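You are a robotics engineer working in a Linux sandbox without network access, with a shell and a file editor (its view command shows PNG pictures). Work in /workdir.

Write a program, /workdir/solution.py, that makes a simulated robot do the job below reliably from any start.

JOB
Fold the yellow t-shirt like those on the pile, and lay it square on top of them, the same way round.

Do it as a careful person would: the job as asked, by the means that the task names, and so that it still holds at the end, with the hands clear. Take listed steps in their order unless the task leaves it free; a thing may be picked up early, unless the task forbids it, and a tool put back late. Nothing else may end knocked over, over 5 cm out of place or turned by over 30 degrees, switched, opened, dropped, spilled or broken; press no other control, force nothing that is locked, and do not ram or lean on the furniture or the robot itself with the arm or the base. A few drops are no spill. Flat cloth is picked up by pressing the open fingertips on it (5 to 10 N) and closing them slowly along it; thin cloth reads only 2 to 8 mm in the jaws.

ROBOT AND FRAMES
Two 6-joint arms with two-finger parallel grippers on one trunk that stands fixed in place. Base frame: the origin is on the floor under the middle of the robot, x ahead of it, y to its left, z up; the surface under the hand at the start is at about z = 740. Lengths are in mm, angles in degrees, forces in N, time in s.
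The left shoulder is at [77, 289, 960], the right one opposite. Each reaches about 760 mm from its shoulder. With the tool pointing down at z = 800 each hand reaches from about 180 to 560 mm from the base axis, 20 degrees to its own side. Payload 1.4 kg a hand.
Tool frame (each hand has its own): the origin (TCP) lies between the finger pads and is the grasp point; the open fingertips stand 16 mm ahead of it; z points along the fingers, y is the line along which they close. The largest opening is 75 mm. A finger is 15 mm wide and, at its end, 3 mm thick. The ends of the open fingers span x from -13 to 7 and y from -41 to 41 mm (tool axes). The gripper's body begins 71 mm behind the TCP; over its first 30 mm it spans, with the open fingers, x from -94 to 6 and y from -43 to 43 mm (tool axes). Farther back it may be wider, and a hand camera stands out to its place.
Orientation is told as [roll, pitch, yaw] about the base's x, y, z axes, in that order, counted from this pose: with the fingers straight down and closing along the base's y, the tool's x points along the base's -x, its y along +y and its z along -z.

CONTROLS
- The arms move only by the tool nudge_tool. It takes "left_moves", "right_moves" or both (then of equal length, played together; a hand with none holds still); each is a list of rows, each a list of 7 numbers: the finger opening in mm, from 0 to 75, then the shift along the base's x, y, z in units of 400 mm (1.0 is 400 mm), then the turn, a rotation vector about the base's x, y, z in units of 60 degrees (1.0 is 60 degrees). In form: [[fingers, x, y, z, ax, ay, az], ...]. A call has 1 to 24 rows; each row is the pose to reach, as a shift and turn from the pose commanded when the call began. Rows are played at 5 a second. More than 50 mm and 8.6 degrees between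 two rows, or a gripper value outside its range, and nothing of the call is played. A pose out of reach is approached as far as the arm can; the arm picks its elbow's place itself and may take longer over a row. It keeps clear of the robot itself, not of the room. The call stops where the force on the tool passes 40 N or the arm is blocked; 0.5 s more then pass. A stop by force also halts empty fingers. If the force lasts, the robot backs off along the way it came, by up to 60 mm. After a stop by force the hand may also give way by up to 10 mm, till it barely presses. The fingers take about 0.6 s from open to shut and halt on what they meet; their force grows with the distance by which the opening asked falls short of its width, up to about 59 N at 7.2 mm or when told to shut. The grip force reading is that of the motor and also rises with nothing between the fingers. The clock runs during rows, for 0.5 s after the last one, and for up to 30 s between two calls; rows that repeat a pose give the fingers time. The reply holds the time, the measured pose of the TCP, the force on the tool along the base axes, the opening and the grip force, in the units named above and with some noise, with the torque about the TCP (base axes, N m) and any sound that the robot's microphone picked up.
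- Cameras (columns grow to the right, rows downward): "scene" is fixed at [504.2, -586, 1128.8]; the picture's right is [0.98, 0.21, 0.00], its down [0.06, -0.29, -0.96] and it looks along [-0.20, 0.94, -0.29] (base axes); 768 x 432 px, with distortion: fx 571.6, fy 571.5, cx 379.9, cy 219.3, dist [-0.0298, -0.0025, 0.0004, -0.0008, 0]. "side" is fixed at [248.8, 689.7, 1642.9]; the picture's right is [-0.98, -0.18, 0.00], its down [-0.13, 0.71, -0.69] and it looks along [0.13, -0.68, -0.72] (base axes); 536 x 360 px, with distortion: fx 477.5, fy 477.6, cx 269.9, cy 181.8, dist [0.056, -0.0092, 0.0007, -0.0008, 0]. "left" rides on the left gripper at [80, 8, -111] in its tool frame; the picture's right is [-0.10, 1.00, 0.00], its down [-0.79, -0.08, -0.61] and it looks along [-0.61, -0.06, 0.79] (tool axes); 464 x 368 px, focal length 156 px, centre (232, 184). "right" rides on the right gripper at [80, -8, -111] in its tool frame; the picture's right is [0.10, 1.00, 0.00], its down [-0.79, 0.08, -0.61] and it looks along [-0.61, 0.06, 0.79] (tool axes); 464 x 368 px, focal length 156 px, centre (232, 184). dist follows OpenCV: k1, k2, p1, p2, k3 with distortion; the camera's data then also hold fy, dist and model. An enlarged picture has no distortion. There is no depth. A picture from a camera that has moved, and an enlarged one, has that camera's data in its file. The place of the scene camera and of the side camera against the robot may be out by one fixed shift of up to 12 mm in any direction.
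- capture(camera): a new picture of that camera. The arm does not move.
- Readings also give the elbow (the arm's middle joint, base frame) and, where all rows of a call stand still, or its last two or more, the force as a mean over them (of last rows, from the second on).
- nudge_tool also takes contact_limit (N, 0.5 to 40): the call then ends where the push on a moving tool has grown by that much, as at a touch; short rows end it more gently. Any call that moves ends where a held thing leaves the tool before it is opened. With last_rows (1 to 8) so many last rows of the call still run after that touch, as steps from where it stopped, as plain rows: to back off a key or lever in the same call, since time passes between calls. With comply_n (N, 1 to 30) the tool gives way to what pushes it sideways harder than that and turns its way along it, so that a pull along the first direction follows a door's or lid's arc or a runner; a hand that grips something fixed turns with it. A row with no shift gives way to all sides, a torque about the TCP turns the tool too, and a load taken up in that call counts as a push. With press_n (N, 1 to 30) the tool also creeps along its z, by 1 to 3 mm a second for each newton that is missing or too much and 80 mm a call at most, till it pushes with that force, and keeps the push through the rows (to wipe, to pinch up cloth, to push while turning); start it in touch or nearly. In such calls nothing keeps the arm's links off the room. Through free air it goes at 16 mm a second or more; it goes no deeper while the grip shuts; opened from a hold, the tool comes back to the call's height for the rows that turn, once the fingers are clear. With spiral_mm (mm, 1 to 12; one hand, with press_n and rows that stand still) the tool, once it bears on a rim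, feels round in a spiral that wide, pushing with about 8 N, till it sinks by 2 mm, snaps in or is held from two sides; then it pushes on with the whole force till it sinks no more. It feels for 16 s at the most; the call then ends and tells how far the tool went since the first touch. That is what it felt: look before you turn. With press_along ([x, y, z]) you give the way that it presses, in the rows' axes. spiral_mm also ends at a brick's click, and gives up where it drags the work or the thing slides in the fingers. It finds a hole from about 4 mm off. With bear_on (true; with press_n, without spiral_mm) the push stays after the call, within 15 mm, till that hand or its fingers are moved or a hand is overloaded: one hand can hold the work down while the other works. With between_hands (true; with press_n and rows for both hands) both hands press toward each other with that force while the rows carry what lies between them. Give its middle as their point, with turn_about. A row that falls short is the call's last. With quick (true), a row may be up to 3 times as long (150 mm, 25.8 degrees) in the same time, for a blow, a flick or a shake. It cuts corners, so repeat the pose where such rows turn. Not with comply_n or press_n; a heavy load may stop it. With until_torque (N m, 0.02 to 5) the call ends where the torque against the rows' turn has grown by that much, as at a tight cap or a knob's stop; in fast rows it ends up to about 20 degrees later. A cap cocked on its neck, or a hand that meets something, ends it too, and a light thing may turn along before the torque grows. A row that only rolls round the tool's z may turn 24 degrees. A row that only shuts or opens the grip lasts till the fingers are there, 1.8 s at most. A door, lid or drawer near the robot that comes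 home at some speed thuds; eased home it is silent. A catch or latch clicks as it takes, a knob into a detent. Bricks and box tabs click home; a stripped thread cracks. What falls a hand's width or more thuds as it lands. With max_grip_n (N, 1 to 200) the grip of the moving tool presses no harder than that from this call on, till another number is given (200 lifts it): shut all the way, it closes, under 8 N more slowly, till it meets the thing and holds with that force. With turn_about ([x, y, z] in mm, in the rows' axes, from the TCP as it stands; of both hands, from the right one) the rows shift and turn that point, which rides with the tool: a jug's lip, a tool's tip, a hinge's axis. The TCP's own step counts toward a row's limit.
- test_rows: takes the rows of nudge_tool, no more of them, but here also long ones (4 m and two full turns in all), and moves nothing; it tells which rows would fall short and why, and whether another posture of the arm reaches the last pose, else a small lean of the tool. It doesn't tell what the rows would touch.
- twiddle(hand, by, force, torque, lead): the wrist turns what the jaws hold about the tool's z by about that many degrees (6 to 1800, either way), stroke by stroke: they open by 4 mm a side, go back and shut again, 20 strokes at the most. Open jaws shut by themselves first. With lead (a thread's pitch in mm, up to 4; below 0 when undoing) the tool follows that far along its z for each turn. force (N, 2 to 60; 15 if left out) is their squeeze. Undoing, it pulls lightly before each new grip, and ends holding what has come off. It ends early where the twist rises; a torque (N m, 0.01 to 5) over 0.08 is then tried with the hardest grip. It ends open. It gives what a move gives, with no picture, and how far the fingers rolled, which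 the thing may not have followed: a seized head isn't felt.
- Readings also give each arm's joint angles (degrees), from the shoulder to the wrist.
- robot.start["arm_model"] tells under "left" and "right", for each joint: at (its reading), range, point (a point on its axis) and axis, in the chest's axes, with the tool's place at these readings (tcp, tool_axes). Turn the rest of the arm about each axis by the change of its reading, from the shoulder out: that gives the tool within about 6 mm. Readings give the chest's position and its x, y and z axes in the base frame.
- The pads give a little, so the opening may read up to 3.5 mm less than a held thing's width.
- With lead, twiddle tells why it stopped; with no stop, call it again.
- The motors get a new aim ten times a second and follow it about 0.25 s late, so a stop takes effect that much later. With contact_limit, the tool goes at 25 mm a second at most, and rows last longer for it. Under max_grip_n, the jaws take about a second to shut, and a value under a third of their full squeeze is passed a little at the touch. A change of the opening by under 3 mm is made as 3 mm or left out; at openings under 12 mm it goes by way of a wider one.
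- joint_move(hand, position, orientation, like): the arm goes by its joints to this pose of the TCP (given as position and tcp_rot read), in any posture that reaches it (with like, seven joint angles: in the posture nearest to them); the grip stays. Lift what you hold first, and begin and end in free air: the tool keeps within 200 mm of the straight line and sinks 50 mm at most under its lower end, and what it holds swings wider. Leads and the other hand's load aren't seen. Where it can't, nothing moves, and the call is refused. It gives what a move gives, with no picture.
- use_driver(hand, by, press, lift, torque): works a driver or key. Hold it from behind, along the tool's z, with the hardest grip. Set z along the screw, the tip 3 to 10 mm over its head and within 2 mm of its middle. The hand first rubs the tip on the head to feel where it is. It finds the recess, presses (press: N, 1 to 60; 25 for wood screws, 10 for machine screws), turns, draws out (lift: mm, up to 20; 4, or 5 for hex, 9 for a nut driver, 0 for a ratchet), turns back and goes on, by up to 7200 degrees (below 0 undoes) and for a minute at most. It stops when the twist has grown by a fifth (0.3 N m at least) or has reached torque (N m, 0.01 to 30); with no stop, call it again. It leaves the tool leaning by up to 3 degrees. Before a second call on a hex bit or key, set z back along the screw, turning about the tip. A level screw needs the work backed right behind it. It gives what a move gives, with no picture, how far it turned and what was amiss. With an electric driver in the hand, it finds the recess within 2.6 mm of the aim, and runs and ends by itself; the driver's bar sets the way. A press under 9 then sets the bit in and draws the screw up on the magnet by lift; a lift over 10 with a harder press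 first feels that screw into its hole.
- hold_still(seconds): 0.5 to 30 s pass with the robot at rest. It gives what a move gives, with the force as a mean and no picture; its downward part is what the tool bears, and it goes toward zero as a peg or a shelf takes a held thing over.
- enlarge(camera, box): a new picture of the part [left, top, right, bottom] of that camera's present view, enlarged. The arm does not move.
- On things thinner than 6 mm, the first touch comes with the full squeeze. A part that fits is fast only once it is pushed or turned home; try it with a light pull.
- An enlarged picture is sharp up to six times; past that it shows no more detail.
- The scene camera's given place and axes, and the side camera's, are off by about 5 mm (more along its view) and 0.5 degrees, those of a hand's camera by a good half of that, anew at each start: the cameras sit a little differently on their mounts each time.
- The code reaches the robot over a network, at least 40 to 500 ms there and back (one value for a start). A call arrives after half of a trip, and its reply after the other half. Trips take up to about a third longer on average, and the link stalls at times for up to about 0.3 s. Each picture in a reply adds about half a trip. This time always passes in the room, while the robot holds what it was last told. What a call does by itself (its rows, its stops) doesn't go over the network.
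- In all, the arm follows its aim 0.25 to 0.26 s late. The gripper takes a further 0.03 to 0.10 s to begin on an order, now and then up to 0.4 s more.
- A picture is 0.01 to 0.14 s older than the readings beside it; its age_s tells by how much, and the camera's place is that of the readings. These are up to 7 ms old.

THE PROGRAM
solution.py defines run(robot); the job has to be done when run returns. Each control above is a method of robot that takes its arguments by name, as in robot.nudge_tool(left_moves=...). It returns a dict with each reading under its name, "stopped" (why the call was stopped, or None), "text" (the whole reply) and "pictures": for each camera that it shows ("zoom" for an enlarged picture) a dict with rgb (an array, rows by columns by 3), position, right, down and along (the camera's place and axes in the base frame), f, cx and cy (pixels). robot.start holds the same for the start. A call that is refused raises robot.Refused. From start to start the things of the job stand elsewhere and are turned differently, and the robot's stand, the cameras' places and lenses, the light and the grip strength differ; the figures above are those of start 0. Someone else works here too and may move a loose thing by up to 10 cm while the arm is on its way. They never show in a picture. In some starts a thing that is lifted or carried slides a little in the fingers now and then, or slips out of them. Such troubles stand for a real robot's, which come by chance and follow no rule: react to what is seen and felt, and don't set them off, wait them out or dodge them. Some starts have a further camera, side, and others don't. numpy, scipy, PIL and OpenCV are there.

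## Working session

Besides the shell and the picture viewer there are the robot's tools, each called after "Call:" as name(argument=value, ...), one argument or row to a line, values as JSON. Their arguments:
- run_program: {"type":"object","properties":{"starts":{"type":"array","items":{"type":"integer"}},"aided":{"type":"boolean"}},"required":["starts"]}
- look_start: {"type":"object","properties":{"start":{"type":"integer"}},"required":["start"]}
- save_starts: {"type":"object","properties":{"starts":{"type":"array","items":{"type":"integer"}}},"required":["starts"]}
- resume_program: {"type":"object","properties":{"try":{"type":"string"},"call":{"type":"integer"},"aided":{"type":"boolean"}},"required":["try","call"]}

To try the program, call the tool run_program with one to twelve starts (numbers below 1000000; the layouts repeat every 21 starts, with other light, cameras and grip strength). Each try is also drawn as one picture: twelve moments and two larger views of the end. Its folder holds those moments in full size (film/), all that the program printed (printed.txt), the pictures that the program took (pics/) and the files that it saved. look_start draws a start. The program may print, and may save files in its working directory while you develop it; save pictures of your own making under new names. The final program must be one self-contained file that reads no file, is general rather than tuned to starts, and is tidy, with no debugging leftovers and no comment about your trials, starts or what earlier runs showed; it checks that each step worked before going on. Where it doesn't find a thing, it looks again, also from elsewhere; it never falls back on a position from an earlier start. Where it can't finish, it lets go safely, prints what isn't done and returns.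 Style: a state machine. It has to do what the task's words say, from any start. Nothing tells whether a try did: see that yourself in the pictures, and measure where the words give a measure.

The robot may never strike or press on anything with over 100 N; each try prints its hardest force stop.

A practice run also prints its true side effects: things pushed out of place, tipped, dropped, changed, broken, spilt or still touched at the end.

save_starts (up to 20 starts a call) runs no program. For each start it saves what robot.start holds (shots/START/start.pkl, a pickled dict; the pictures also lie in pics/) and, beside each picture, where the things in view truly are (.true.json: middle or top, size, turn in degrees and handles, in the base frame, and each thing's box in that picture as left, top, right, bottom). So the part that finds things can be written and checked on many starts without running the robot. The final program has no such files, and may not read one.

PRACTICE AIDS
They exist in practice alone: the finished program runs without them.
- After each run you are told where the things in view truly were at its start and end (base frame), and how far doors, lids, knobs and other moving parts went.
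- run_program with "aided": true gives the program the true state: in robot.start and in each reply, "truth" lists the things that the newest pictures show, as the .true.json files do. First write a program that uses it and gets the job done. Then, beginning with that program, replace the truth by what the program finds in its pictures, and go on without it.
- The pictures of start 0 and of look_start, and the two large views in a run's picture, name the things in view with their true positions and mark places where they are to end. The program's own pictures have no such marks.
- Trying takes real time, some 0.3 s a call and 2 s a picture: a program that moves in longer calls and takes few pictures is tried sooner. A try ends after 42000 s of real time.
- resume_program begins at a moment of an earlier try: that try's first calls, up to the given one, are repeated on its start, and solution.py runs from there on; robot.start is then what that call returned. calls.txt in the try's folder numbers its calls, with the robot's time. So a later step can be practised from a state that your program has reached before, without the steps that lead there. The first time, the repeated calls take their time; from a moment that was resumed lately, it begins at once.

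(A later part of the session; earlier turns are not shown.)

View /workdir/dev/t2.png

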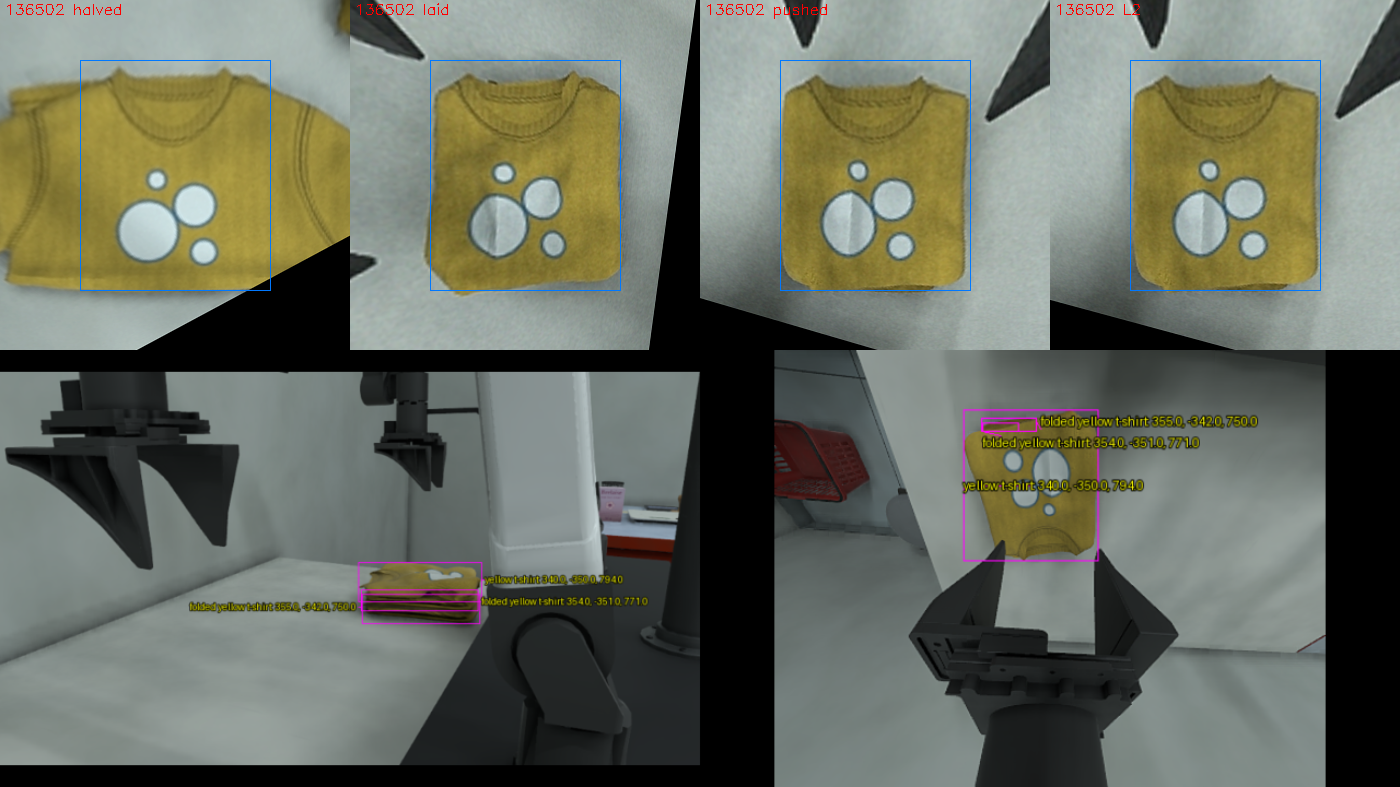

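```bash
cd /workdir; cmp solution.py runs/090_start136502/solution.py && cmp solution.py runs/089_start126000/solution.py && echo identical; python3 -m py_compile solution.py && wc -l solution.py; grep -n "^import\|^from" solution.py; grep -ni "debug\|todo\|trial\|run [0-9]\|start [0-9]" solution.py
```

```text
identical
1145 solution.py
7:from collections import Counter
8:from contextlib import suppress
9:from dataclasses import dataclass, replace
10:from itertools import chain, islice, permutations, takewhile
12:import cv2
13:import numpy as np
14:from scipy import ndimage
15:from scipy.linalg import block_diag
16:from scipy.spatial.transform import Rotation
```

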